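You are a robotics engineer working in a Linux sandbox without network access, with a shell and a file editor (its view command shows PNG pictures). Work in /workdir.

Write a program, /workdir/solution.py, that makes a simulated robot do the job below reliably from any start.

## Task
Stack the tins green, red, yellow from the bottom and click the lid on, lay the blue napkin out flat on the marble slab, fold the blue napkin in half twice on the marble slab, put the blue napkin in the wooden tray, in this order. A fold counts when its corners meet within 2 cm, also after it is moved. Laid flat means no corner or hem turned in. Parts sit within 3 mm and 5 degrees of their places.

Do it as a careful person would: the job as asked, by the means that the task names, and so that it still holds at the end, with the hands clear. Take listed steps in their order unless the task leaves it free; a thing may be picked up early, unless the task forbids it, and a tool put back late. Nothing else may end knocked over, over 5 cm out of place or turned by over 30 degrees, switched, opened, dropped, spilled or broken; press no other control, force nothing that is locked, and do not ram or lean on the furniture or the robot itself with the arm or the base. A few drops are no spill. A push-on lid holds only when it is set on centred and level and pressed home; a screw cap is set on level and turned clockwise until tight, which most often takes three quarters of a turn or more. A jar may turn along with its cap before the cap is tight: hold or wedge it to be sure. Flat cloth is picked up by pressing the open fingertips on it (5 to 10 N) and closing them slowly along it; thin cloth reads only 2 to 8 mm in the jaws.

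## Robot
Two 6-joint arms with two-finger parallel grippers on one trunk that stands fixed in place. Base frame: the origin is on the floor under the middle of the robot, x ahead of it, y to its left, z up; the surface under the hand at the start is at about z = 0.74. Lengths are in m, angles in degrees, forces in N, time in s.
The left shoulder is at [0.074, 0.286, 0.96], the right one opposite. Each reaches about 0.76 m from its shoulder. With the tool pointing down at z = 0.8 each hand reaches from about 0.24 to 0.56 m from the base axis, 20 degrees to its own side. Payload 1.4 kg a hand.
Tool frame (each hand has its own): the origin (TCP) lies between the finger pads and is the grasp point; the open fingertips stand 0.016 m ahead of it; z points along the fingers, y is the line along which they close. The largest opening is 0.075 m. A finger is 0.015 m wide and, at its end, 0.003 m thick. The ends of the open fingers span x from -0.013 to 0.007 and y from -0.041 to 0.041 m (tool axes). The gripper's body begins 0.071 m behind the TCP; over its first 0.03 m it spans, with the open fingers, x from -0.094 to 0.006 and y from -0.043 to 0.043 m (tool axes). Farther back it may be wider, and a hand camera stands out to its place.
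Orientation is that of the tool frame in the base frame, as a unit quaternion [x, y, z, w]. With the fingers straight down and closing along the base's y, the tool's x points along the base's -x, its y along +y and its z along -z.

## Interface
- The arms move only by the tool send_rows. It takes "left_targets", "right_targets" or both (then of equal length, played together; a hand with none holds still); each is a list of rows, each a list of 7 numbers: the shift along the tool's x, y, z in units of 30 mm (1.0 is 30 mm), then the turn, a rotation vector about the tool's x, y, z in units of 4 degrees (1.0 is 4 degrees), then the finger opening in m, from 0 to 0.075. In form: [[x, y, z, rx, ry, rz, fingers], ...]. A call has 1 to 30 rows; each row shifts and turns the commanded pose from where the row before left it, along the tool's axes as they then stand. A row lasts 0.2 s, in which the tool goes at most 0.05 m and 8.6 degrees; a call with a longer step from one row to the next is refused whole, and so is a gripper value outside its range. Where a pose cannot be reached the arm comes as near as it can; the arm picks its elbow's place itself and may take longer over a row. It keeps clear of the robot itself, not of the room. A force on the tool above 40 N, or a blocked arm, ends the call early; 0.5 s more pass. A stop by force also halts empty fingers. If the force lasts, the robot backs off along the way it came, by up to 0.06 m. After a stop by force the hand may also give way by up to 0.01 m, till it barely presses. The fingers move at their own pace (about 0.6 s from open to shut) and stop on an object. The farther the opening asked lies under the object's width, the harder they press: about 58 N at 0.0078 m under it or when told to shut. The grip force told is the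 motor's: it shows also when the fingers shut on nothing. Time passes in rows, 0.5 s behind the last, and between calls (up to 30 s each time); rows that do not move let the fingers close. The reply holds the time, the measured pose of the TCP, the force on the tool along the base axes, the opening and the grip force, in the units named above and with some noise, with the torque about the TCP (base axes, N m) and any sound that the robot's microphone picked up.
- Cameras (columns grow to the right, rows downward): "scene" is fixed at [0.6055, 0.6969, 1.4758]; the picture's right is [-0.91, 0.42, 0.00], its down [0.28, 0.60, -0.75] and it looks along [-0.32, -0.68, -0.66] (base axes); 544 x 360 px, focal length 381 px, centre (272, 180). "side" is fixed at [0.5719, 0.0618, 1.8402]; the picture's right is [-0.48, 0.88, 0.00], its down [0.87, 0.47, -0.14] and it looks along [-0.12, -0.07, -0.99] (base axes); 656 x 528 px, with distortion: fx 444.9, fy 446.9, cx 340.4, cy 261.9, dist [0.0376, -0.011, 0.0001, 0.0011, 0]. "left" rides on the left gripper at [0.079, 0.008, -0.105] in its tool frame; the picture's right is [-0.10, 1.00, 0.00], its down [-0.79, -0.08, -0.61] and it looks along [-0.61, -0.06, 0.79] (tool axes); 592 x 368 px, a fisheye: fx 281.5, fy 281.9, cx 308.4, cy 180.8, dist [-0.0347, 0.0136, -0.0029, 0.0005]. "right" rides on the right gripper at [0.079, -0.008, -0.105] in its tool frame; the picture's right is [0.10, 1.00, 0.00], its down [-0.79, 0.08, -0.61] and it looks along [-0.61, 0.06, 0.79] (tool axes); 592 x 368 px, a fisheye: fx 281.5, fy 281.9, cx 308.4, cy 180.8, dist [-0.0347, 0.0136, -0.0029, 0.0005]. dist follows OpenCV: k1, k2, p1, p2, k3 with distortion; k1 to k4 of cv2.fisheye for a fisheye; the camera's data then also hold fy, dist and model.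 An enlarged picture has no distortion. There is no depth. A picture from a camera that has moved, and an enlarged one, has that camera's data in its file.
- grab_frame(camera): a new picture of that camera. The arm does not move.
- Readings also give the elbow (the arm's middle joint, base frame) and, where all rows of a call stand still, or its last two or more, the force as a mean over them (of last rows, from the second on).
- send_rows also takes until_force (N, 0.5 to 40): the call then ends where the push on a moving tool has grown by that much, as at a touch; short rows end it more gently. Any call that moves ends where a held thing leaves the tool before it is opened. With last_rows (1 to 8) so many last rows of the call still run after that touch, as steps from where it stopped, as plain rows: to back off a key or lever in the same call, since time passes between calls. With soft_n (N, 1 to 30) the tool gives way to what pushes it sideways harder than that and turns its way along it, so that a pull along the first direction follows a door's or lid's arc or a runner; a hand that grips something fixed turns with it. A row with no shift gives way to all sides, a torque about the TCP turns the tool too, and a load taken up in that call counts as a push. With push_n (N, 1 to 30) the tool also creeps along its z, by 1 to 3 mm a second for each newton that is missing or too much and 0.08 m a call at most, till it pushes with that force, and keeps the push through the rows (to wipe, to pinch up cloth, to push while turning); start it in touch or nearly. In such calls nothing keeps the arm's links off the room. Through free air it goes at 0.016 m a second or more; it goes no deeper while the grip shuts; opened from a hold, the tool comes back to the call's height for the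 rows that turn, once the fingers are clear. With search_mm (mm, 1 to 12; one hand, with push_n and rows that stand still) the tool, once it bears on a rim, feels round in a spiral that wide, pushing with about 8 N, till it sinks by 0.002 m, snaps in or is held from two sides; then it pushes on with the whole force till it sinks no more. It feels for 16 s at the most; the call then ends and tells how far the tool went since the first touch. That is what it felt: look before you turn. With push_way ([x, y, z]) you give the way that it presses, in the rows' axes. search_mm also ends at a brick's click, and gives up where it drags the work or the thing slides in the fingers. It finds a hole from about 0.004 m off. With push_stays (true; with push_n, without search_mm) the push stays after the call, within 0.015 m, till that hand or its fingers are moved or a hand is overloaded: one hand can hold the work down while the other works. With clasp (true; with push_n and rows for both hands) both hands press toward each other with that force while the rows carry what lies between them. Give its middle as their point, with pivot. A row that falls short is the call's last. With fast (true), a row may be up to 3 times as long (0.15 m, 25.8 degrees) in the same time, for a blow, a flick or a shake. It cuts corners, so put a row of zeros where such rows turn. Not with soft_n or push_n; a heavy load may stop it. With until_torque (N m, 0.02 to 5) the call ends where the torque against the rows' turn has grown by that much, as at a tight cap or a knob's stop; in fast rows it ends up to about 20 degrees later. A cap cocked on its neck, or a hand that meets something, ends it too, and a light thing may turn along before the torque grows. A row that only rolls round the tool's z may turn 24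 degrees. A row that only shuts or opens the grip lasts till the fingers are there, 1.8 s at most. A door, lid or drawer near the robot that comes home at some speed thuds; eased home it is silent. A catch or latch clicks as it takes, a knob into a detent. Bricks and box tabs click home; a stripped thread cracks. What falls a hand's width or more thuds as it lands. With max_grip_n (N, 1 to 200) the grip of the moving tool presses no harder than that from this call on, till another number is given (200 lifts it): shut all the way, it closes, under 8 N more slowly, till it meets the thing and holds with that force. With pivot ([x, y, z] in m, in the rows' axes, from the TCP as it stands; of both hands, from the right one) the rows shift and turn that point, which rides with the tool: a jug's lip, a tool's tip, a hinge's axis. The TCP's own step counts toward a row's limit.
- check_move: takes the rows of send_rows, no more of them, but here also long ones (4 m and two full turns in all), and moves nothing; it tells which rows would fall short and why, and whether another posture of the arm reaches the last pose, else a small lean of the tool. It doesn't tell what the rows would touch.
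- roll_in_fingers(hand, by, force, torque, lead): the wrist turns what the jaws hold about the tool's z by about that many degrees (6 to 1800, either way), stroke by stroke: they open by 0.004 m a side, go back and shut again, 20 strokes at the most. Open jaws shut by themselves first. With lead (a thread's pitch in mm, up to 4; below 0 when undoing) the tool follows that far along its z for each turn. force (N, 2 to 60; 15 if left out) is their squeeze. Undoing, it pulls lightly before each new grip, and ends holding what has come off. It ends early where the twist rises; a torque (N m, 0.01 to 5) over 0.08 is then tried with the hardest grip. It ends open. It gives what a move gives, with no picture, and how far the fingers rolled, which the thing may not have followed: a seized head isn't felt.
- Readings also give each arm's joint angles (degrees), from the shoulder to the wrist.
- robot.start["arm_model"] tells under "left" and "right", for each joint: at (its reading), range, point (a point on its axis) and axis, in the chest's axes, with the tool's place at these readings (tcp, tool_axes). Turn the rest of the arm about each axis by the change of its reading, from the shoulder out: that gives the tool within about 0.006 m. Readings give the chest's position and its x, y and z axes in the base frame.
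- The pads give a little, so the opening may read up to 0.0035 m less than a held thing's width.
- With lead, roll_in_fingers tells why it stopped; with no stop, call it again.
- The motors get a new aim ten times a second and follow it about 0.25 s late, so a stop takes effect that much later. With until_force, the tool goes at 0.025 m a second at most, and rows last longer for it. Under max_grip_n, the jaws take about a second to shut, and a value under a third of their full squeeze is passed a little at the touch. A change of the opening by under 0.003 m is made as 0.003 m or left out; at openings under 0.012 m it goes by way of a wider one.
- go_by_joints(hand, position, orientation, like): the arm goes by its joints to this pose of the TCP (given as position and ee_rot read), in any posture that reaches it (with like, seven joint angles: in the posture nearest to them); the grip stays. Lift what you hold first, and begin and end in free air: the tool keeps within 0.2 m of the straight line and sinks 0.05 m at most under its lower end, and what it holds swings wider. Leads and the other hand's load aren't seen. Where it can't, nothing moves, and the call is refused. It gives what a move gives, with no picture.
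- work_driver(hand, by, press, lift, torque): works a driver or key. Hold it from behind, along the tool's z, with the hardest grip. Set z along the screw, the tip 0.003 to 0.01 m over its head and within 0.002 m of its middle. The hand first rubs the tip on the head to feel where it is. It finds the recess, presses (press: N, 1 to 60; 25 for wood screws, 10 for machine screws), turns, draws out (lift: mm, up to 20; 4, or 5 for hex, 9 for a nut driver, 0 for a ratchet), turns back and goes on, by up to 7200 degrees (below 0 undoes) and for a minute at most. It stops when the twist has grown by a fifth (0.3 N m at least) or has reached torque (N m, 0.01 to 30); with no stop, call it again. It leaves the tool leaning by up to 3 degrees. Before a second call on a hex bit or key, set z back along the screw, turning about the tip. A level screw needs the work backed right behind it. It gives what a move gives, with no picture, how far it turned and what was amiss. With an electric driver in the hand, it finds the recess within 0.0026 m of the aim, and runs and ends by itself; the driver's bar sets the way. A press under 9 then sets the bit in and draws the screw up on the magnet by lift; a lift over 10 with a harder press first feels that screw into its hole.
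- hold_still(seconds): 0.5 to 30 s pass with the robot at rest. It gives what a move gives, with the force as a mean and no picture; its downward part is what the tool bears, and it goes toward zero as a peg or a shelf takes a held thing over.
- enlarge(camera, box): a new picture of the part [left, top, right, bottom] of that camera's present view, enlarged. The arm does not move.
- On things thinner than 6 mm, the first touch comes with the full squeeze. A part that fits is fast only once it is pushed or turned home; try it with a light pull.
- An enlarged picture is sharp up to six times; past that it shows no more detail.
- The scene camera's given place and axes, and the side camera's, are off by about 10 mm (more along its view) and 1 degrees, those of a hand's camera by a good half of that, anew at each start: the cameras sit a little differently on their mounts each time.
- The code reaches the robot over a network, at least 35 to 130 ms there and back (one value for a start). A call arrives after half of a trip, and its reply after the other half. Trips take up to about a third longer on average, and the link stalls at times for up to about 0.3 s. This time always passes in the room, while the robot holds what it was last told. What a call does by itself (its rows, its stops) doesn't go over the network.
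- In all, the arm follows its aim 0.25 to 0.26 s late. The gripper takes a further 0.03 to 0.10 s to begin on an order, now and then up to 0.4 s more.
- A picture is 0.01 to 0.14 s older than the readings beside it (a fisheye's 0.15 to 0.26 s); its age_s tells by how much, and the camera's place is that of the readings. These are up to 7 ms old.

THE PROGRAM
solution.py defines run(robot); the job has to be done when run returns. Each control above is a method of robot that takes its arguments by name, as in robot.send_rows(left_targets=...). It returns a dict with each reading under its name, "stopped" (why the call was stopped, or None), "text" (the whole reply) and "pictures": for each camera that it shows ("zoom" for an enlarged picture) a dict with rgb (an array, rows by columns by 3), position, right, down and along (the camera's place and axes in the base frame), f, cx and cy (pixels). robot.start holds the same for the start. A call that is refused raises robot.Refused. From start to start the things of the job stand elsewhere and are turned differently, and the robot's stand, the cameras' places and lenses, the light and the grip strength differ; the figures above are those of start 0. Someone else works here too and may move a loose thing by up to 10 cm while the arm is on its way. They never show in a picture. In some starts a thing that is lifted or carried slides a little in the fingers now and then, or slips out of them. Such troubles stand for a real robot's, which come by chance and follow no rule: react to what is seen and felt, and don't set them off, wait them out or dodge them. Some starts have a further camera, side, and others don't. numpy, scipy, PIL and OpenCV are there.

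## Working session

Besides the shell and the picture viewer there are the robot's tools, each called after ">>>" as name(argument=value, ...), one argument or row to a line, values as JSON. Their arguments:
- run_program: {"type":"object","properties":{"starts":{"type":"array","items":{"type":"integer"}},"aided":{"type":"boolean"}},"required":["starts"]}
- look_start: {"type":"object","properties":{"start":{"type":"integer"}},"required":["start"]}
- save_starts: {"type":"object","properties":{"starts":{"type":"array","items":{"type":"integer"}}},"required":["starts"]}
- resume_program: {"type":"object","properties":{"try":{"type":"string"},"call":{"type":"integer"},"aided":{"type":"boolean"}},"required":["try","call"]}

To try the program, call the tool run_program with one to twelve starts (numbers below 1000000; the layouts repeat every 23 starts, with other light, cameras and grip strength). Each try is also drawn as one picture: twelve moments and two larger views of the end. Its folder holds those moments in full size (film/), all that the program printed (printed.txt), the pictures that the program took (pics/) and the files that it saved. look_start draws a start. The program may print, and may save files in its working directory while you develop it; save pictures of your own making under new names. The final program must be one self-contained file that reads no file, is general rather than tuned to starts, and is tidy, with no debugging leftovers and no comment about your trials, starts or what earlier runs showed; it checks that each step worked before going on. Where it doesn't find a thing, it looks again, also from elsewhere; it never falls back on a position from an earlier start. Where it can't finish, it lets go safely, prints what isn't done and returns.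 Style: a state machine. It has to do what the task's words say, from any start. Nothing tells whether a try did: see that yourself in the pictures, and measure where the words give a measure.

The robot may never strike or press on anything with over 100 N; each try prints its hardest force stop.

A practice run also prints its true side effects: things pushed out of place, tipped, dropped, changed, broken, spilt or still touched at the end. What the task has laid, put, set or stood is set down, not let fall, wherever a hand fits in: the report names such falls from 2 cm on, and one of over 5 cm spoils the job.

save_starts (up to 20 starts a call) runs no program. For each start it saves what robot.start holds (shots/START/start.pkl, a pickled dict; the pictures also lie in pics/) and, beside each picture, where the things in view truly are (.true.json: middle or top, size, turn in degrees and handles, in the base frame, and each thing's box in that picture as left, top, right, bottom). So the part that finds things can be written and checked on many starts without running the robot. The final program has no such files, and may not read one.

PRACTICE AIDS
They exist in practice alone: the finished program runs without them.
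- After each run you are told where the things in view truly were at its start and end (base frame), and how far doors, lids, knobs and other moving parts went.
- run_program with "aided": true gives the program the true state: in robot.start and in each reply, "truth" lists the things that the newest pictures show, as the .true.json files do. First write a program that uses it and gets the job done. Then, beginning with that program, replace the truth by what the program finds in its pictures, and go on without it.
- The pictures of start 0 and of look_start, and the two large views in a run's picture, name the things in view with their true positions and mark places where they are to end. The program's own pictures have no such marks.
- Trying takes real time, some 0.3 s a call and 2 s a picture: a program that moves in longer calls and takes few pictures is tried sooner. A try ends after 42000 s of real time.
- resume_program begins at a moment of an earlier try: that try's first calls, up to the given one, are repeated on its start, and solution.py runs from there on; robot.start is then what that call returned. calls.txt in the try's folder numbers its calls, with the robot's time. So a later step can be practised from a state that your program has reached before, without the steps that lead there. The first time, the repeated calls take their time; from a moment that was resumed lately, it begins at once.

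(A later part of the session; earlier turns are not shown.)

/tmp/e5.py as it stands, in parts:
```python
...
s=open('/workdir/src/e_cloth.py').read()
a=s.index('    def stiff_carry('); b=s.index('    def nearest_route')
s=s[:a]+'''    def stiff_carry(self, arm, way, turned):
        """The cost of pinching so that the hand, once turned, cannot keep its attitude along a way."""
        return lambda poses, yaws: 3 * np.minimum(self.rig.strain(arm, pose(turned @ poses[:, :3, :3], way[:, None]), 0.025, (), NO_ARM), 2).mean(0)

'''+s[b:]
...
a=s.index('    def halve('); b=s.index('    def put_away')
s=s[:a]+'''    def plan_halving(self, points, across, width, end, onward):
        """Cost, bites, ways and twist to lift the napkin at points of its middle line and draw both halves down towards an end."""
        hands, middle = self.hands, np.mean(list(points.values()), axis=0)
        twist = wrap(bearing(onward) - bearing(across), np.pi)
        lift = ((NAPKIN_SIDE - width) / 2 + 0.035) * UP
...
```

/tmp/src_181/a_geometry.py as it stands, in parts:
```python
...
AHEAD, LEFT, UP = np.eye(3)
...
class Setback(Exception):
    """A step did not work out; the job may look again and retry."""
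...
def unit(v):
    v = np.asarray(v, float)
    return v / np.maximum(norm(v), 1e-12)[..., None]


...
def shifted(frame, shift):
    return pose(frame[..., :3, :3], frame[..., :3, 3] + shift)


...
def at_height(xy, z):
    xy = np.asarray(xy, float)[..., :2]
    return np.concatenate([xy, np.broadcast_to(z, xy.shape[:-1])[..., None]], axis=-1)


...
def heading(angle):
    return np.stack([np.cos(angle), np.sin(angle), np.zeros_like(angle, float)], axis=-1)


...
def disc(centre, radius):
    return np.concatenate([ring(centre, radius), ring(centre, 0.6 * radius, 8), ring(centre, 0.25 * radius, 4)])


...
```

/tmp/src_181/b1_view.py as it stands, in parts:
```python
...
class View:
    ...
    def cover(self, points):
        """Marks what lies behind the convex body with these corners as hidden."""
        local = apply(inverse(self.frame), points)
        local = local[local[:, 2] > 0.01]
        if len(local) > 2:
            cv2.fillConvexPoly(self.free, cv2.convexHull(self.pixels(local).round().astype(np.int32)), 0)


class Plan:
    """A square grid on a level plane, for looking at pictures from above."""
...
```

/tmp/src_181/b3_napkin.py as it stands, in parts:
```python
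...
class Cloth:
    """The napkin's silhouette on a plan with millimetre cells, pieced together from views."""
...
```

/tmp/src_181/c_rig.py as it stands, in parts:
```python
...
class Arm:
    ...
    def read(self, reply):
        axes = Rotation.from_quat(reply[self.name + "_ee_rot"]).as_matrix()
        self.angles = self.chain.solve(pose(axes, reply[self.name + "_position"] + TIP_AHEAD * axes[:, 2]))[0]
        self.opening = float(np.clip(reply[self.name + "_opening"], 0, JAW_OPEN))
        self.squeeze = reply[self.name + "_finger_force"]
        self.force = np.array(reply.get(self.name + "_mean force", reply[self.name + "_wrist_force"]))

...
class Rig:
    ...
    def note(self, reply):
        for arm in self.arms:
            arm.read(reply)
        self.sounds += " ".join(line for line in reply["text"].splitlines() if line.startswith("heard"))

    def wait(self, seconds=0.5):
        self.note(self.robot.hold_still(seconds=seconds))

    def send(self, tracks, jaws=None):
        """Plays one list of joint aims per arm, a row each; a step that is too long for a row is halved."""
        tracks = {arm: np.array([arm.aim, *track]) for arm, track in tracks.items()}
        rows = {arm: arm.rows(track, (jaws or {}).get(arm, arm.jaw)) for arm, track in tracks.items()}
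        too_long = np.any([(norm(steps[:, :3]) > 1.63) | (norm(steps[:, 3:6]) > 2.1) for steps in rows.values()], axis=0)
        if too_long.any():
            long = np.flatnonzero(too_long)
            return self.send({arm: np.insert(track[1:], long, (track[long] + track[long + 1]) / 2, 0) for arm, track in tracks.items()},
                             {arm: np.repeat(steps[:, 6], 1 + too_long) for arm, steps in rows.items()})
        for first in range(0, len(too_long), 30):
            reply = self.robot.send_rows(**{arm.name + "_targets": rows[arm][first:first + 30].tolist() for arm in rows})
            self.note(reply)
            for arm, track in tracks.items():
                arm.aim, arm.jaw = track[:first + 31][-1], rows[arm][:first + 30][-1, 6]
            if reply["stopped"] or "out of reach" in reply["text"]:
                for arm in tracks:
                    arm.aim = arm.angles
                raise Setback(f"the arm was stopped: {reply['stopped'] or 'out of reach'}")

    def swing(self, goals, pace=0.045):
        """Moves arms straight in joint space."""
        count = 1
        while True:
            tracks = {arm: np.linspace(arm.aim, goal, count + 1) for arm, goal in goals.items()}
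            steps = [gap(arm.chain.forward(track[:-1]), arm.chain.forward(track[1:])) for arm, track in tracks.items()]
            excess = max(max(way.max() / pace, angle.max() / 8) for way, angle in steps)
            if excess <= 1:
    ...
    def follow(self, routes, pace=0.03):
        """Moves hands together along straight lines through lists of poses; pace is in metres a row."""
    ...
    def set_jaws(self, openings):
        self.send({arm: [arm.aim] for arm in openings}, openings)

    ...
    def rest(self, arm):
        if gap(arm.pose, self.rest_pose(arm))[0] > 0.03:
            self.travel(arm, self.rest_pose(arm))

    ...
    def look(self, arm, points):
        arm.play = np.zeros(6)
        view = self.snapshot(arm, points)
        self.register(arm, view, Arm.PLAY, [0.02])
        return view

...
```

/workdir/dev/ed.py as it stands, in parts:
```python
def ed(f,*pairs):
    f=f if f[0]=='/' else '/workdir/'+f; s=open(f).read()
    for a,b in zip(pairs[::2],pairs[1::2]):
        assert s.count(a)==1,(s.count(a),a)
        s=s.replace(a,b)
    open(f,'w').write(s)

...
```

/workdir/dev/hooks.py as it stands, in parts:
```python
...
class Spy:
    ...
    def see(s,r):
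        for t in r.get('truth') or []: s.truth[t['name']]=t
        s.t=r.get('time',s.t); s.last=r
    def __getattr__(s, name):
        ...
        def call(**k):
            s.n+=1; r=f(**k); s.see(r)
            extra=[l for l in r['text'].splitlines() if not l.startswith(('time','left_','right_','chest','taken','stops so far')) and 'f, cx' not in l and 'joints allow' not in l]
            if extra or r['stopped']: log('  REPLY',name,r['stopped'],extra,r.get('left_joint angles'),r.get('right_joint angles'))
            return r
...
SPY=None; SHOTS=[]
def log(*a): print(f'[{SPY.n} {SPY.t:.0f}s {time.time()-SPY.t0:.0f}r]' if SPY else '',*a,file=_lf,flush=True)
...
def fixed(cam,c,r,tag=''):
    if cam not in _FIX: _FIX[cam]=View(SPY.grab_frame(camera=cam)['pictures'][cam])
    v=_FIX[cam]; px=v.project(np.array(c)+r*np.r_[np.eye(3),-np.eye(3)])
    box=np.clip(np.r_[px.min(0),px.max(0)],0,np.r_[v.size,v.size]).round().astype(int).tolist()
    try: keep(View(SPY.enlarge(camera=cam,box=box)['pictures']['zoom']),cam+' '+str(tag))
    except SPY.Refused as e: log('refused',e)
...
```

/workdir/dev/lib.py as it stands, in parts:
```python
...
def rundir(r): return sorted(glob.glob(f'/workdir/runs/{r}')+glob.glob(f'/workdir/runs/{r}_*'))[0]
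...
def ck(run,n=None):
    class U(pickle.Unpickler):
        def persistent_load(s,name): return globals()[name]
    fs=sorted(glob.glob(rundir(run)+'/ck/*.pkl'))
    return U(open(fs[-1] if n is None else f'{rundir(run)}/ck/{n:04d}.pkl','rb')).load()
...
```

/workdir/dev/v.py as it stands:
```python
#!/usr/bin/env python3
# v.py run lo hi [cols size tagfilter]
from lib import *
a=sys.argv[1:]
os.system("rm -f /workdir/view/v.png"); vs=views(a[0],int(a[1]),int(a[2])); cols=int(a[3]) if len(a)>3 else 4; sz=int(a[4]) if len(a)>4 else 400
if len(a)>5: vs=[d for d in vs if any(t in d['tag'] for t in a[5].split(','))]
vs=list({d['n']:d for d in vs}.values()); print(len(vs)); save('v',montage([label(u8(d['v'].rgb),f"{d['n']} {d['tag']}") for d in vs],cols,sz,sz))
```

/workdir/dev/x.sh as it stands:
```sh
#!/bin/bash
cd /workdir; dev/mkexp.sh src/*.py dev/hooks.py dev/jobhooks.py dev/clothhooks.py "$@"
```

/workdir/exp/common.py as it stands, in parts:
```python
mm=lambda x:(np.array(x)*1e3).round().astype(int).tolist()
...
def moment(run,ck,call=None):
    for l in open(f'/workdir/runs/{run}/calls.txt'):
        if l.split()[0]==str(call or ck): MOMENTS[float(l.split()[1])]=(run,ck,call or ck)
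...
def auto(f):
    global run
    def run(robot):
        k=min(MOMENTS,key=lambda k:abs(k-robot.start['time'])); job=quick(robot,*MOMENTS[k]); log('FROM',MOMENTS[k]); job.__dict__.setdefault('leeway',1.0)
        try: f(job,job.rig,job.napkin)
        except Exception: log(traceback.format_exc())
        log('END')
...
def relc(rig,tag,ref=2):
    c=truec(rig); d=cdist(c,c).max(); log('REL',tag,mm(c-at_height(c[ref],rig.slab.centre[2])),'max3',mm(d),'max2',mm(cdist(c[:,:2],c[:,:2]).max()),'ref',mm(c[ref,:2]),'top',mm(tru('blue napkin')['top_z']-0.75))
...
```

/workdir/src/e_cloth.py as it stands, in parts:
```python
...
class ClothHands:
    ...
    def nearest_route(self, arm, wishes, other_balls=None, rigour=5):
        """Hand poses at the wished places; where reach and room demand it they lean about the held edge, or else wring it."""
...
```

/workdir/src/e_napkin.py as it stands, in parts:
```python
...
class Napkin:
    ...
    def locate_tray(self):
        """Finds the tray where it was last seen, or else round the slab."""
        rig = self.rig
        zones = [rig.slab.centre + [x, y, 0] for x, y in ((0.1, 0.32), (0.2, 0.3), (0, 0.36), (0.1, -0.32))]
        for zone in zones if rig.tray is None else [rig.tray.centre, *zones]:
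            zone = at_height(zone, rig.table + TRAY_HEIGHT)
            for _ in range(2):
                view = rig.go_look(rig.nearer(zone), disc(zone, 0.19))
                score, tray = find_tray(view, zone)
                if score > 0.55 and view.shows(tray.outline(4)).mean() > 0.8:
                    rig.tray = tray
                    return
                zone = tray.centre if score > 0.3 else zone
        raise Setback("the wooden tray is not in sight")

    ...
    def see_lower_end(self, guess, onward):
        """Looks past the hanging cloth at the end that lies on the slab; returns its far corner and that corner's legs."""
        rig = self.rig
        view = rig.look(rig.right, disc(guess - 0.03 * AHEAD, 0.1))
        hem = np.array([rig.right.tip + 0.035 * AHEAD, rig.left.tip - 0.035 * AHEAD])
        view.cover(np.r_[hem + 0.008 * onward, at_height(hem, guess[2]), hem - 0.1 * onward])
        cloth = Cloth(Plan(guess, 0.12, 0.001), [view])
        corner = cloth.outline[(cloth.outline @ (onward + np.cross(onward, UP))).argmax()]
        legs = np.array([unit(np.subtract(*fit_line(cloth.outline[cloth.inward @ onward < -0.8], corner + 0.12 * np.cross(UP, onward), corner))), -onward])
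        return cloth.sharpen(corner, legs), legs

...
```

```bash
cd /workdir/dev; cat > /tmp/t.py <<'E'
import sys; sys.path.insert(0,'/workdir/dev')
from lib import *
for r in sorted(glob.glob('/workdir/runs/155_*')):
    r=os.path.basename(r); D=[]
    for f in sorted(glob.glob(rundir(r)+'/ck/*.pkl'))[::3]:
        j,_=ck(r,int(f[-8:-4])); D.append(np.degrees([a.aim-a.angles for a in j.rig.arms]).ravel())
    D=np.array(D); print(r,len(D),D.mean(0).round(1),np.abs(D).max(0).round(1))
E
python3 /tmp/t.py; cd ..; for s in 51 62; do grep -v "seen\|SHAPE\|NAP" runs/155_start$s/log.txt | awk -F'[[ ]' '$2<300' | cut -c1-250 | head -60; echo; done
```

```text
155_start46 17 [ 0.1 -0.3  0.3  0.2  0.   0.1 -0.2  0.3 -1.4  0.9 -0.3 -0.1] [1.1 0.9 1.1 1.  0.7 1.  1.2 1.3 2.9 1.9 1.  1. ]
155_start48 15 [-0.2 -0.  -0.4  0.5  0.   0.  -0.5  0.2 -0.  -0.2 -0.3 -0.5] [0.9 0.5 1.4 1.4 0.5 0.6 4.2 0.7 1.3 1.  3.  2.7]
155_start50 15 [ 0.4  0.1 -0.4  0.2  0.3  0.3 -0.1 -0.3  0.6 -0.3 -0.   0.1] [1.  0.8 1.4 0.7 0.9 1.2 0.6 1.3 1.4 1.  0.5 0.7]
155_start51 5 [ 0.   0.1 -0.2 -0.   0.  -0.1 -0.1  0.1 -0.1 -0.1  0.3  0.4] [0.1 0.5 0.9 0.5 0.5 0.5 1.  0.5 0.5 0.6 1.  1. ]
155_start53 14 [ 0.4  0.4 -0.6  0.3  0.4  0.4 -0.4 -0.1  0.3 -0.3 -0.3 -0.1] [1.4 1.2 1.9 1.2 1.1 1.5 0.9 1.  1.1 1.7 0.8 0.6]
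155_start55 13 [-0.6 -0.3  0.4 -0.1 -0.2 -0.3 -0.1  0.3 -0.4  0.1 -0.3  0. ] [1.7 2.  3.3 1.9 0.9 1.3 0.5 1.5 2.5 1.  1.  0.6]
155_start56 16 [-0.4  1.1 -2.1  1.6 -0.5  0.  -0.2 -0.2 -0.   0.1 -0.4  0.3] [1.4 2.3 3.9 3.  1.4 0.9 0.9 0.6 0.8 0.6 0.9 0.8]
155_start57 16 [ 0.4  0.2 -0.4  0.3  0.1  0.3 -0.1  0.1 -0.5  0.6  0.  -0. ] [1.  1.2 1.8 1.5 0.4 1.2 0.6 1.5 1.6 1.4 0.4 0.9]
155_start59 14 [-0.5  0.1 -0.7  0.6 -0.3 -0.2 -0.2  0.2 -0.5 -0.2 -0.3  0. ] [1.1 0.8 1.6 1.2 1.  0.9 0.8 1.2 1.6 1.2 1.2 1.2]
155_start62 6 [ 1.3  0.6 -3.8  3.   0.8  1.1  0.1  0.2 -0.5  0.4  0.   0. ] [2.4 2.  6.3 5.2 1.6 2.4 0.2 0.6 0.8 0.6 0.4 0.3]
155_start63 15 [-0.4 -0.3  0.7 -0.3 -0.2  0.   0.  -0.6  0.7 -0.2  0.2  0.3] [1.3 1.2 1.9 1.1 1.  0.8 0.8 2.2 3.8 1.5 0.8 1.3]
155_start64 15 [-0.5  0.3 -0.8  0.4 -0.3 -0.1 -0.   0.3 -0.4  0.2  0.   0. ] [1.2 1.6 2.3 1.1 0.9 0.9 0.9 1.3 2.2 0.9 0.4 1.3]
08:04:06
[71 88s 87r] STATE -> find_parts
[79 104s 101r] STATE -> move_part
[80 108s 104r] PLAN red left [0.2702 0.4457 0.8233]
[83 110s 107r]   refind green [0.2719 0.4456 0.7835] [-0.3 -0.9]
[87 116s 112r]   refind red [ 0.3421 -0.068   0.7851] [-0.5  0.2]
[90 118s 114r]   refind red [ 0.3408 -0.069   0.7852] [-0.3  0.2]
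[97 124s 120r]   grip red [ -5.4  42.  -14.8] tilt [-0.2 -1.1] open 0.0034
[102 135s 133r]   grip red [ -4.4  40.8 -16.6] tilt [1.9 1. ] open 0.0034
[106 137s 137r]   grip red [ -4.2  40.6 -17. ] tilt [-0.2  0.2] open 0.0034
[106 137s 137r]   aimed (array([ 1.,  2., 58.]), 1) [-1.1 -0.8 61.9]
[111 141s 141r]   grip red [ -4.4  40.8 -16.7] tilt [ 0.2 -0.2] open 0.0034
[121 149s 153r]   REPLY send_rows stopped in row 1 (left hand): the force on the tool passed its limit at 45 N (the readings are from after the stop); the commanded pose is now the measured one ['stopped in row 1 (left hand): the force on the tool pa
[121 149s 153r] SETBACK move_part Setback('the arm was stopped: stopped in row 1 (left hand): the force on the tool passed its limit at 45 N (the readings are from after the stop); the commanded pose is now the measured one') ['move_part', 'move_next
[121 149s 153r] STATE -> find_parts
[128 160s 163r] STATE -> move_part
[129 163s 165r] PLAN red left [0.2717 0.4459 0.8244]
[133 166s 168r]   refind red [0.271  0.4458 0.8287] [-3.3 -4.4]
[136 168s 170r]   refind red [0.2709 0.4452 0.8298] [-2.9 -3.8]
[145 175s 178r]   grip red [ -4.   41.2 -15.5] tilt [-1.1 -3.9] open 0.0034
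[149 183s 187r]   grip red [ -4.   41.1 -15.4] tilt [ 0.5 -0.2] open 0.0034
[152 185s 190r]   grip red [ -4.1  41.2 -15.2] tilt [ 0.2 -0.1] open 0.0034
[152 185s 190r]   aimed (array([ 1.,  3., 59.]), 1) [ 0.5  1.  61.6]
[157 188s 195r]   grip red [ -4.2  41.3 -15.2] tilt [0.2 0.3] open 0.0034
[174 202s 212r]   refind red [0.2714 0.4456 0.8283] [-1.8 -5.3]
[174 202s 212r] STATE -> move_part
[175 204s 213r] PLAN red left [0.2719 0.4456 0.8242]
[179 208s 216r]   refind red [0.2722 0.4452 0.8289] [-1.6 -5.3]
[182 210s 218r]   refind red [0.2727 0.4451 0.8299] [-2. -5.]
[189 215s 226r]   grip red [ -4.3  40.9 -16.6] tilt [-0.4 -4.5] open 0.0034
[193 223s 235r]   grip red [ -4.9  41.5 -15.5] tilt [ 0.3 -0.7] open 0.0034
[196 225s 238r]   grip red [ -4.9  41.5 -15.5] tilt [ 0.4 -0. ] open 0.0034
[196 225s 238r]   aimed (array([ 0.,  2., 58.]), 1) [-0.4  0.3 61.1]
[201 228s 243r]   grip red [ -4.8  41.4 -15.7] tilt [-0.3  0.3] open 0.0034
[218 242s 260r]   refind red [0.2724 0.4457 0.8255] [ 1.2 -0.5]
[218 242s 260r] STATE -> move_part
[219 244s 261r] PLAN yellow left [0.2724 0.4457 0.8655]
[222 247s 264r]   refind red [0.2735 0.4463 0.825 ] [-0.1 -0.7]
[227 251s 268r]   refind yellow [0.2792 0.5753 0.7853] [ 0.1 -0.4]
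[230 253s 270r]   refind yellow [0.2793 0.5754 0.7854] [ 0.4 -0.5]
[238 260s 277r]   grip yellow [ -5.2  41.7 -15.4] tilt [1.4 0.5] open 0.0034
[239 264s 281r]   REPLY send_rows stopped in row 15 (left hand): the held thing left the tool; the commanded pose is now the measured one ['heard: thud', 'stopped in row 15 (left hand): the held thing left the tool; the commanded pose is now the meas
[239 264s 281r] SETBACK move_part Setback('the arm was stopped: stopped in row 15 (left hand): the held thing left the tool; the commanded pose is now the measured one') ['move_part', 'move_next', 'carry', '_fo', 'follow', 'send']
[241 266s 283r] STATE -> find_parts
[281 330s 338r] SETBACK find_parts Setback('not in sight: yellow') ['find_parts', 'survey']
[281 330s 338r] STATE -> find_parts

08:04:24
[71 91s 89r] STATE -> find_parts
[79 108s 102r] STATE -> move_part
[80 112s 105r] PLAN red right [0.39   0.     0.7938]
[84 116s 109r]   refind red [ 0.4169 -0.2723  0.7849] [0.1 0.2]
[87 118s 111r]   refind red [ 0.4175 -0.2727  0.7855] [-0.   0.2]
[96 126s 119r]   grip red [ -4.4 -41.7 -15.3] tilt [0.8 1.2] open 0.0032
[101 135s 129r]   grip red [ -5.4 -41.4 -13.2] tilt [ 1.9 -1.1] open 0.0032
[116 147s 143r]   refind red [0.3929 0.0001 0.7882] [-0.5 -1.4]
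[116 147s 143r] STATE -> move_part
[117 151s 145r] PLAN red left [0.3714 0.2428 0.8225]
[120 154s 149r]   refind green [0.3702 0.245  0.7845] [ 0.6 -0.2]
[124 159s 152r]   refind red [ 0.391  -0.0026  0.7944] [-0.4  0.1]
[127 161s 154r]   refind red [ 0.391  -0.0038  0.795 ] [-0.4  0.3]
[135 168s 162r]   grip red [ -6.   42.  -15.2] tilt [ 0.1 -1.4] open 0.0036
[141 177s 175r]   grip red [ -5.1  40.8 -17.7] tilt [1.1 1. ] open 0.0036
[144 179s 178r]   grip red [ -5.2  40.8 -17.6] tilt [0.2 0.3] open 0.0036
[144 179s 178r]   aimed (array([ 1.,  1., 59.]), 1) [-0.1 -1.3 61.6]
[149 183s 183r]   grip red [ -5.   40.6 -18. ] tilt [0.2 0.2] open 0.0036
[161 193s 197r]   REPLY send_rows None ["left hand out of reach, approached as far as the arm can: row 1 (row 1: the arm can't take that pose from this posture; short by 0.0 m and 3.0 degrees)"] [14.7, 19.0, 0.0, 117.0, 30.8, 96.9, 38.6] [-38.3, -11.
[161 193s 197r] SETBACK move_part Setback('the arm was stopped: out of reach') ['move_part', 'move_next', 'let_go', 'set_jaws', 'send']
[161 193s 197r] STATE -> find_parts
[168 206s 208r] STATE -> move_part
[169 209s 210r] PLAN red left [0.3701 0.246  0.8241]
[173 213s 214r]   refind red [0.3701 0.2453 0.8275] [-5.8 -3.4]
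[176 215s 216r]   refind red [0.3708 0.2457 0.8289] [-5.1 -3.2]
[189 226s 227r]   grip red [-1.6 41.8 -7.4] tilt [-24.6  -2.3] open 0.0031
[196 236s 242r]   grip red [-2.4 42.2 -3.9] tilt [-1.6  1.9] open 0.0031
[200 239s 246r]   grip red [-2.4 42.2 -4. ] tilt [-0.   0.1] open 0.0031
[200 239s 246r]   aimed (array([ 0., -1., 62.]), 1) [ 0.6 -0.9 63.2]
[204 242s 250r]   grip red [-2.4 42.1 -4. ] tilt [0.1 0.1] open 0.0031
[215 252s 259r]   refind red [0.3641 0.2489 0.825 ] [ 0.5 -0.2]
[215 252s 259r] STATE -> move_part
[216 254s 261r] PLAN yellow left [0.3641 0.2489 0.865 ]
[219 258s 264r]   refind red [0.3659 0.2489 0.8244] [-0.  -0.2]
[224 262s 268r]   refind yellow [0.4088 0.3684 0.7848] [0.1 0.1]
[227 264s 270r]   refind yellow [0.4092 0.3685 0.7854] [ 0.  -0.5]
[239 274s 281r]   grip yellow [ -5.7 -42.7 -13.9] tilt [-0.7  2. ] open 0.0036
[248 286s 307r]   grip yellow [ -5.  -41.5 -15.8] tilt [ 0.6 -0.4] open 0.0036
[248 286s 307r] SETBACK move_part Setback('the stack is not where it was') ['move_part', 'move_next', 'aim_at_stack']
[252 296s 321r] STATE -> find_parts
[259 306s 330r] STATE -> move_part
[260 308s 331r] PLAN yellow left [0.35   0.2135 0.8625]
[263 312s 335r]   refind red [0.3487 0.2133 0.8249] [-0.1 -0.2]
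[268 317s 339r]   refind yellow [0.3989 0.3703 0.7849] [-0.1  0. ]
[271 319s 341r]   refind yellow [0.3987 0.3703 0.7852] [-0.  -0.4]
[282 328s 351r]   grip yellow [ -5.2 -42.8 -13.1] tilt [-1.1  1.5] open 0.0036
[285 335s 366r]   REPLY send_rows None ['heard: thud'] [8.7, 2.9, 0.0, 123.2, 41.8, 93.3, 22.1] [-38.7, -11.7, 0.0, 100.7, 68.8, 90.1, 1.7]
[286 336s 367r]   REPLY send_rows None ['heard: thud'] [8.4, 2.9, 0.0, 122.2, 44.0, 96.7, 22.2] [-38.7, -11.7, 0.0, 100.7, 68.8, 90.1, 1.7]
[290 339s 372r]   grip yellow [ -5.1 -42.6 -13.6] tilt [ 0.5 -0.6] open 0.0034
[290 339s 372r] SETBACK move_part Setback('the stack is not where it was') ['move_part', 'move_next', 'aim_at_stack']
[294 348s 382r] STATE -> find_parts
```

```bash
cd /workdir; grep -H "SETBACK move_part" runs/*/log.txt | sed 's/the commanded pose is now the measured one//; s/the arm was stopped: //; s/(the readings are from after the stop)//; s/log.txt//; s/runs.//' | cut -c1-230; echo; grep -l "PLAN lid" runs/*/log.txt | wc -l; grep -H "held thing left" runs/1[0-9][0-9]*/log.txt | grep SETBACK | sed 's/.log.txt//; s/runs.//; s/Setback.*one.)//' | cut -c1-150
```

```text
015_start1/:[360 403s 397r] SETBACK move_part Setback('the lid part is out of reach') ['move_part', 'move_next', 'plan']
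015_start11/:[189 225s 222r] SETBACK move_part Setback('out of reach') ['move_part', 'move_next', 'carry', 'follow', 'send']
015_start20/:[178 204s 195r] SETBACK move_part Setback('stopped in row 6 (left hand): the held thing left the tool; ') ['move_part', 'move_next', 'carry', 'follow', 'send']
015_start20/:[208 239s 224r] SETBACK move_part Setback('stopped in row 6 (left hand): the held thing left the tool; ') ['move_part', 'move_next', 'carry', 'follow', 'send']
015_start20/:[239 272s 254r] SETBACK move_part Setback('stopped in row 10 (left hand): the held thing left the tool; ') ['move_part', 'move_next', 'carry', 'follow', 'send']
032_start20/:[99 126s 111r] SETBACK move_part Setback('the red part does not sit in the hand') ['move_part', 'move_next', 'lower', 'check_grip']
033_start11/:[142 173s 139r] SETBACK move_part Setback('stopped in row 7 (left hand): the held thing left the tool; ') ['move_part', 'move_next', 'carry', '_fo', 'follow', 'send']
035_start11/:[87 118s 72r] SETBACK move_part Setback('the red part is not where it was') ['move_part', 'move_next', 'pick_up', 'refind']
035_start20/:[138 164s 106r] SETBACK move_part Setback('the stack is not where it was') ['move_part', 'move_next', 'aim_at_stack']
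035_start4/:[140 172s 112r] SETBACK move_part Setback('the yellow part does not sit in the hand') ['move_part', 'move_next', 'pick_up', 'check_grip']
051_start12/:[83 115s 93r] SETBACK move_part Setback('the green part is not where it was') ['move_part', 'move_next', 'check_stack', 'refind']
051_start9/:[221 283s 235r] SETBACK move_part Setback('the lid part is out of reach') ['move_part', 'move_next', 'plan']
051_start9/:[229 296s 243r] SETBACK move_part Setback('the lid part is out of reach') ['move_part', 'move_next', 'plan']
051_start9/:[237 312s 254r] SETBACK move_part Setback('the lid part is out of reach') ['move_part', 'move_next', 'plan']
051_start9/:[245 328s 264r] SETBACK move_part Setback('the lid part is out of reach') ['move_part', 'move_next', 'plan']
051_start9/:[253 348s 278r] SETBACK move_part Setback('the lid part is out of reach') ['move_part', 'move_next', 'plan']
051_start9/:[261 363s 288r] SETBACK move_part Setback('the lid part is out of reach') ['move_part', 'move_next', 'plan']
051_start9/:[269 380s 299r] SETBACK move_part Setback('the lid part is out of reach') ['move_part', 'move_next', 'plan']
051_start9/:[277 393s 308r] SETBACK move_part Setback('the lid part is out of reach') ['move_part', 'move_next', 'plan']
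051_start9/:[285 407s 318r] SETBACK move_part Setback('the lid part is out of reach') ['move_part', 'move_next', 'plan']
111_start21/:[84 116s 111r] SETBACK move_part Setback('the green part is not where it was') ['move_part', 'move_next', 'check_stack', 'refind']
111_start27/:[88 114s 111r] SETBACK move_part Setback('the green part is not where it was') ['move_part', 'move_next', 'check_stack', 'refind']
111_start34/:[84 113s 108r] SETBACK move_part Setback('the green part is not where it was') ['move_part', 'move_next', 'check_stack', 'refind']
111_start40/:[121 158s 155r] SETBACK move_part Setback('the green part is not where it was') ['move_part', 'move_next', 'check_stack', 'refind']
119_start2/:[209 240s 265r] SETBACK move_part Setback('the yellow part is not where it was') ['move_part', 'move_next', 'refind']
119_start2/:[220 253s 277r] SETBACK move_part Setback('the yellow part is not where it was') ['move_part', 'move_next', 'pick_up', 'refind']
119_start2/:[275 342s 355r] SETBACK move_part Setback('the yellow part is not where it was') ['move_part', 'move_next', 'pick_up', 'refind']
119_start2/:[671 934s 904r] SETBACK move_part Setback('the yellow part is not where it was') ['move_part', 'move_next', 'pick_up', 'refind']
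119_start2/:[799 1138s 1086r] SETBACK move_part Setback('the yellow part is not where it was') ['move_part', 'move_next', 'pick_up', 'refind']
119_start2/:[818 1164s 1112r] SETBACK move_part Setback('the yellow part is not where it was') ['move_part', 'move_next', 'pick_up', 'refind']
119_start2/:[830 1180s 1127r] SETBACK move_part Setback('the yellow part is not where it was') ['move_part', 'move_next', 'pick_up', 'refind']
119_start2/:[842 1201s 1146r] SETBACK move_part Setback('the yellow part is not where it was') ['move_part', 'move_next', 'pick_up', 'refind']
119_start2/:[983 1420s 1335r] SETBACK move_part Setback('the yellow part is not where it was') ['move_part', 'move_next', 'pick_up', 'refind']
119_start2/:[1197 1740s 1607r] SETBACK move_part Setback('the yellow part is not where it was') ['move_part', 'move_next', 'pick_up', 'refind']
119_start2/:[1212 1760s 1625r] SETBACK move_part Setback('the yellow part is not where it was') ['move_part', 'move_next', 'pick_up', 'refind']
119_start4/:[101 132s 126r] SETBACK move_part Setback('stopped in row 7 (left hand): the held thing left the tool; ') ['move_part', 'move_next', 'carry', '_fo', 'follow', 'send']
119_start4/:[207 251s 263r] SETBACK move_part Setback('the lid part is not where it was') ['move_part', 'move_next', 'pick_up', 'refind']
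119_start9/:[213 263s 275r] SETBACK move_part Setback('stopped in row 4 (left hand): the held thing left the tool; ') ['move_part', 'move_next', 'carry', '_fo', 'follow', 'send']
139_start2/:[417 447s 306r] SETBACK move_part Setback('stopped in row 1 (left hand): the force on the tool passed its limit at 40 N ; ') ['move_part', 'move_next', 'let_go', 'set_jaws', 'send']
155_start51/:[121 149s 153r] SETBACK move_part Setback('stopped in row 1 (left hand): the force on the tool passed its limit at 45 N ; ') ['move_part', 'move_next', 'let_go', 'set_jaws', 'send']
155_start51/:[239 264s 281r] SETBACK move_part Setback('stopped in row 15 (left hand): the held thing left the tool; ') ['move_part', 'move_next', 'carry', '_fo', 'follow', 'send']
155_start59/:[155 189s 198r] SETBACK move_part Setback('stopped in row 4 (left hand): the held thing left the tool; ') ['move_part', 'move_next', 'carry', '_fo', 'follow', 'send']
155_start62/:[161 193s 197r] SETBACK move_part Setback('out of reach') ['move_part', 'move_next', 'let_go', 'set_jaws', 'send']
155_start62/:[248 286s 307r] SETBACK move_part Setback('the stack is not where it was') ['move_part', 'move_next', 'aim_at_stack']
155_start62/:[290 339s 372r] SETBACK move_part Setback('the stack is not where it was') ['move_part', 'move_next', 'aim_at_stack']

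68
111_start23:[432 626s 1834r] SETBACK draw_out  ['draw_out', 'draw_out', 'carry', '_fo', 'follow', 'send']
119_start18:[667 1121s 3068r] SETBACK lay_flat  ['lay_flat', 'lay_flat', 'carry', '_fo', 'follow', 'send']
119_start4:[101 132s 126r] SETBACK move_part  ['move_part', 'move_next', 'carry', '_fo', 'follow', 'send']
119_start6:[951 1694s 4039r] SETBACK unfold  ['unfold', '_fold2', 'fold', '_fo', 'follow', 'send']
119_start9:[213 263s 275r] SETBACK move_part  ['move_part', 'move_next', 'carry', '_fo', 'follow', 'send']
155_start46:[313 400s 732r] SETBACK draw_out  ['draw_out', 'draw_out', 'take_corner', '_gn', 'gather', 'send']
155_start46:[812 1408s 4244r] SETBACK lay_flat  ['lay_flat', 'lay_flat', 'carry', '_fo', 'follow', 'send']
155_start48:[544 895s 2541r] SETBACK fold_twice  ['fold_twice', 'fold_twice', '_gn', 'gather', 'send', 'send']
155_start51:[239 264s 281r] SETBACK move_part  ['move_part', 'move_next', 'carry', '_fo', 'follow', 'send']
155_start56:[438 591s 1450r] SETBACK fold_twice  ['fold_twice', 'fold_twice', '_gn', 'gather', 'send']
155_start59:[155 189s 198r] SETBACK move_part  ['move_part', 'move_next', 'carry', '_fo', 'follow', 'send']
```

```bash
cd /workdir; sed -n 112,124p runs/155_start51/calls.txt | cut -c1-330; grep "^\[121 " runs/155_start51/log.txt | head -1 | cut -c330-900; ls runs/155_start51; cd dev; python3 v.py 155_start51 100 137 5 380
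```

```text
112 141.7 s send_rows
113 142.5 s send_rows
114 143.3 s send_rows
115 144.1 s send_rows
116 144.8 s send_rows
117 145.6 s send_rows
118 146.4 s send_rows
119 147.5 s send_rows
120 148.3 s send_rows
121 149.1 s send_rows
122 151.9 s send_rows
123 153.0 s hold_still
124 153.1 s enlarge
se is now the measured one'] [-23.7, 3.5, 0.0, 138.1, 24.7, 91.0, -1.2] [-44.1, -13.3, 0.0, 101.5, 64.2, 89.3, -2.0]
calls.txt
ck
film
film.png
log.txt
pics
printed.txt
solution.py
v
7
```

View /workdir/view/v.png

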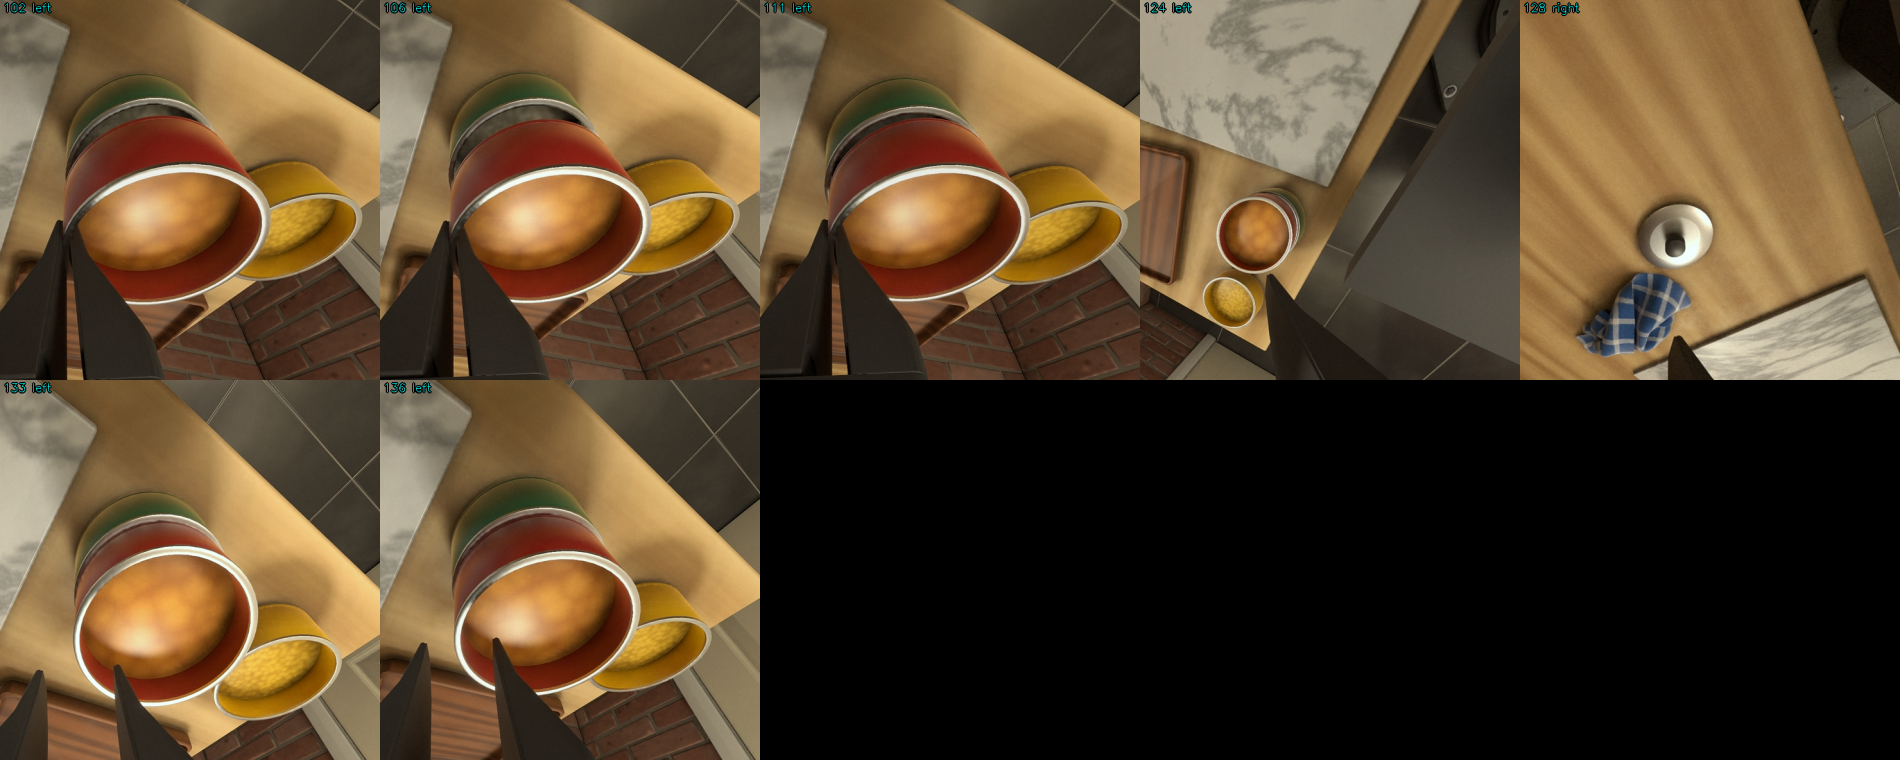

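```bash
cd /workdir/dev; python3 - <<'E'
from ed import *
ed('src/c_rig.py','''            if reply["stopped"] or "out of reach" in reply["text"]:
                for arm in tracks:
                    arm.aim = arm.angles
                raise Setback(f"the arm was stopped: {reply['stopped'] or 'out of reach'}")
''','''            if reply["stopped"] or "out of reach" in reply["text"]:
                for arm in tracks:
                    self.relax(arm)
            if reply["stopped"]:
                raise Setback(reply["stopped"])

    def relax(self, arm):
        """Aims an arm at where it is, so that the aim from which rows count is known again."""
        arm.aim = arm.angles
        with contextlib.suppress(self.robot.Refused):
            self.note(self.robot.go_by_joints(hand=arm.name, **arm.posture))
''','''        self.squeeze = reply[self.name + "_finger_force"]
''','''        self.posture = {key: [float(value) for value in reply[f"{self.name}_{reading}"]]
                        for key, reading in (("position", "position"), ("orientation", "ee_rot"), ("like", "joint angles"))}
''')
ed('src/e_napkin.py','''        rig = self.rig
        view = rig.look(rig.right, disc(guess - 0.03 * AHEAD, 0.1))
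        hem = np.array([rig.right.tip + 0.035 * AHEAD, rig.left.tip - 0.035 * AHEAD])
        view.cover(np.r_[hem + 0.008 * onward, at_height(hem, guess[2]), hem - 0.1 * onward])
        cloth = Cloth(Plan(guess, 0.12, 0.001), [view])
''','''        cloth = Cloth(Plan(guess, 0.12, 0.001), [self.rig.look(self.rig.left, disc(guess, 0.15))])
''','Looks past the hanging cloth at the end','Looks at the end')
ed('dev/hooks.py',"s.n+=1; r=f(**k); s.see(r)","""s.n+=1
            try: r=f(**k)
            except s.Refused as e: log('  REFUSED',name,e); raise
            s.see(r)""")
E
grep -n "squeeze" ../src/*.py; cd ..; cat > exp/k.py <<'E'
moment('183_start15',377)
def f(job,rig,n):
    h=n.hands; L,R=arms=rig.arms; on=heading(np.radians(80)); p=R.tip+[-0.05,-0.04,-0.01]
    st=lambda t:log('NOTE',t,[np.degrees(a.aim-a.angles).round(1) for a in arms],[mm(a.tip) for a in arms],[a.opening for a in arms])
    st('start')
    for a in arms: rig.relax(a); log(SPY.last['text'][-300:])
    st('relaxed'); relc(rig,'down',1)
    rig.set_jaws(dict.fromkeys(arms,0.012)); st('opened'); h.holders=[]
    ways={R:on,L:unit(on-1.5*AHEAD)}; p0={a:a.pose for a in arms}
    for steps in ([[0.01,0],[0.02,0]],[[0.03,0],[0.04,0]],[[0.05,0],[0.06,0]],[[0.06,0.04]]):
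        rig.follow({a:h.nearest_route(a,shifted(p0[a],np.array(steps)@[ways[a],UP]))[0] for a in arms},0.012); st('step'); fixed('scene',p,0.1,steps[-1]); relc(rig,'s',1)
    for a in arms: rig.rest(a)
    rig.wait(); st('rest'); fixed('scene',p,0.1,'end'); relc(rig,'end',1)
auto(f)
E
dev/x.sh exp/common.py exp/k.py
```

```text
(no output)
```

>>> resume_program(
  try="183_start15",
  call=377,
  aided=true,
)

```text
start 15: the program ran to its end; ended at 548 s after 16 calls; force stops 0; side effects: none; picture: runs/184_start15/film.png
truly, at the start (base frame, m): green tiffin tin middle [0.295, 0.54, 0.763], turned -90.0 degrees; red tiffin tin middle [0.307, 0.056, 0.763], turned -113.0 degrees; yellow tiffin tin middle [0.277, 0.66, 0.763], turned 119.0 degrees; tiffin lid middle [0.272, -0.083, 0.754], turned 131.0 degrees; blue napkin middle [0.556, 0.024, 0.76], its own corners [[0.559, 0.053, 0.741], [0.631, -0.002, 0.742], [0.59, 0.061, 0.778], [0.464, 0.024, 0.741]], 21% lying open; marble slab top [0.41, 0.29, 0.75], turned -90.0 degrees; lunch tray top [0.468, 0.6, 0.745], turned -89.0 degrees; wooden tray middle [0.468, 0.6, 0.751], turned -89.0 degrees
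truly, at the end (base frame, m): green tiffin tin middle [0.295, 0.54, 0.763], turned -90.0 degrees; red tiffin tin middle [0.295, 0.541, 0.803], turned -43.0 degrees; yellow tiffin tin middle [0.295, 0.542, 0.843], turned 121.0 degrees; tiffin lid middle [0.295, 0.542, 0.874], turned -148.0 degrees; blue napkin middle [0.321, 0.242, 0.754], its own corners [[0.389, 0.315, 0.751], [0.394, 0.312, 0.751], [0.399, 0.283, 0.764], [0.391, 0.265, 0.761]], 24% lying open; marble slab top [0.41, 0.29, 0.75], turned -90.0 degrees; lunch tray top [0.468, 0.6, 0.745], turned -89.0 degrees; wooden tray middle [0.468, 0.6, 0.751], turned -89.0 degrees
```

```bash
cd /workdir/dev; cat ../runs/184*/log.txt | grep -v "NAP\|seen\|STATE" | cut -c1-230; python3 v.py 184 352 420 3 560
```

```text
12:20:50
[377 529s 0r] FROM ('183_start15', 377, 377)
[377 529s 0r] NOTE start [array([0., 0., 0., 0., 0., 0.]), array([0., 0., 0., 0., 0., 0.])] [[292, 270, 761], [390, 257, 763]] [0.0024, 0.0021]
[378 530s 5r] -1.7, 0.3, 0.8]
right_wrist_torque: [0.04, 0.07, 0.01]
right_opening: 0.0021
right_finger_force: 53.4
right_joint angles: [51.2, 73.9, 0.0, 43.8, 27.6, 71.4, 67.8]
right_elbow: [0.2319, -0.087, 1.0331]
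chest position: [0.0, 0.0, 0.9599]
chest axes: [[1.0, 0.0, 0.0], [0.0, 1.0, 0.0], [0.0, 0.0, 1.0]]
[379 530s 9r] , -1.0, -0.1]
right_wrist_torque: [0.06, -0.02, -0.02]
right_opening: 0.0021
right_finger_force: 53.2
right_joint angles: [51.3, 73.9, 0.0, 43.8, 27.7, 71.2, 67.9]
right_elbow: [0.2309, -0.0871, 1.033]
chest position: [0.0, 0.0, 0.9599]
chest axes: [[1.0, 0.0, 0.0], [0.0, 1.0, 0.0], [0.0, 0.0, 1.0]]
[379 530s 9r] NOTE relaxed [array([-0.2,  0.1,  0.2, -0.1,  0.7, -0.1]), array([-0.1,  0.1, -0.1, -0.1,  0.2, -0. ])] [[294, 267, 763], [388, 257, 764]] [0.0021, 0.0021]
[379 530s 9r] REL down [[-4, 4, 1], [0, 0, 1], [-3, -47, 29], [-7, -44, 25]] max3 58 max2 51 ref [410, 288] top 29
[380 532s 15r] NOTE opened [array([-0. ,  0.1,  0.1,  0.3,  0.8, -0.1]), array([-0.1,  0.1,  0.1, -0.4,  0.1, -0.1])] [[294, 268, 763], [389, 257, 764]] [0.0123, 0.0123]
[381 533s 25r] NOTE step [array([-0. , -0.3,  0. ,  0.4,  0.3,  0.5]), array([ 0.4, -0.3,  0.3, -0.3,  0.3,  0.3])] [[279, 279, 762], [395, 274, 762]] [0.0123, 0.0123]
[383 533s 27r] REL s [[-5, 3, 1], [0, 0, 1], [-5, -42, 33], [-7, -36, 26]] max3 55 max2 45 ref [401, 298] top 33
[384 535s 36r] NOTE step [array([-0.2, -0.2,  0.2,  0.1, -0.3, -0.3]), array([ 0.3,  0.1, -0.6,  0.7,  0.5, -0.1])] [[263, 292, 762], [397, 294, 764]] [0.0123, 0.0123]
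[385 535s 37r] REL s [[-5, 3, 1], [0, 0, 1], [3, -35, 18], [-2, -25, 15]] max3 42 max2 39 ref [397, 312] top 28
[386 536s 45r] NOTE step [array([-0.3, -0.1,  0. ,  0.2,  0.1, -0.4]), array([ 0.2, -0. , -0.3,  0.2,  0.3,  0.2])] [[247, 302, 763], [399, 314, 762]] [0.0123, 0.0123]
[387 536s 46r] REL s [[-5, 3, 0], [0, 0, 0], [6, -16, 19], [-12, -28, 28]] max3 42 max2 32 ref [395, 314] top 28
[388 538s 53r] NOTE step [array([-0.2,  0.1, -0.4,  0. ,  0.2, -0.2]), array([ 0.1, -0.1, -0.8,  0.6,  0.2,  0.2])] [[244, 302, 802], [399, 314, 799]] [0.0123, 0.0123]
[389 538s 54r] REL s [[-5, 3, 1], [0, 0, 1], [5, -29, 15], [-3, -47, 11]] max3 51 max2 50 ref [395, 314] top 25
[392 547s 63r] NOTE rest [array([-0.3, -0.9,  0.5,  0.1, -0.2, -0.2]), array([-0.1,  0.1, -0.4,  0.7,  0.1, -0.2])] [[269, 475, 1029], [269, -474, 1029]] [0.0749, 0.0749]
[393 547s 64r] REL end [[-5, 3, 1], [0, 0, 1], [5, -29, 14], [-3, -47, 11]] max3 51 max2 50 ref [395, 314] top 25
[393 547s 64r] END
5
```

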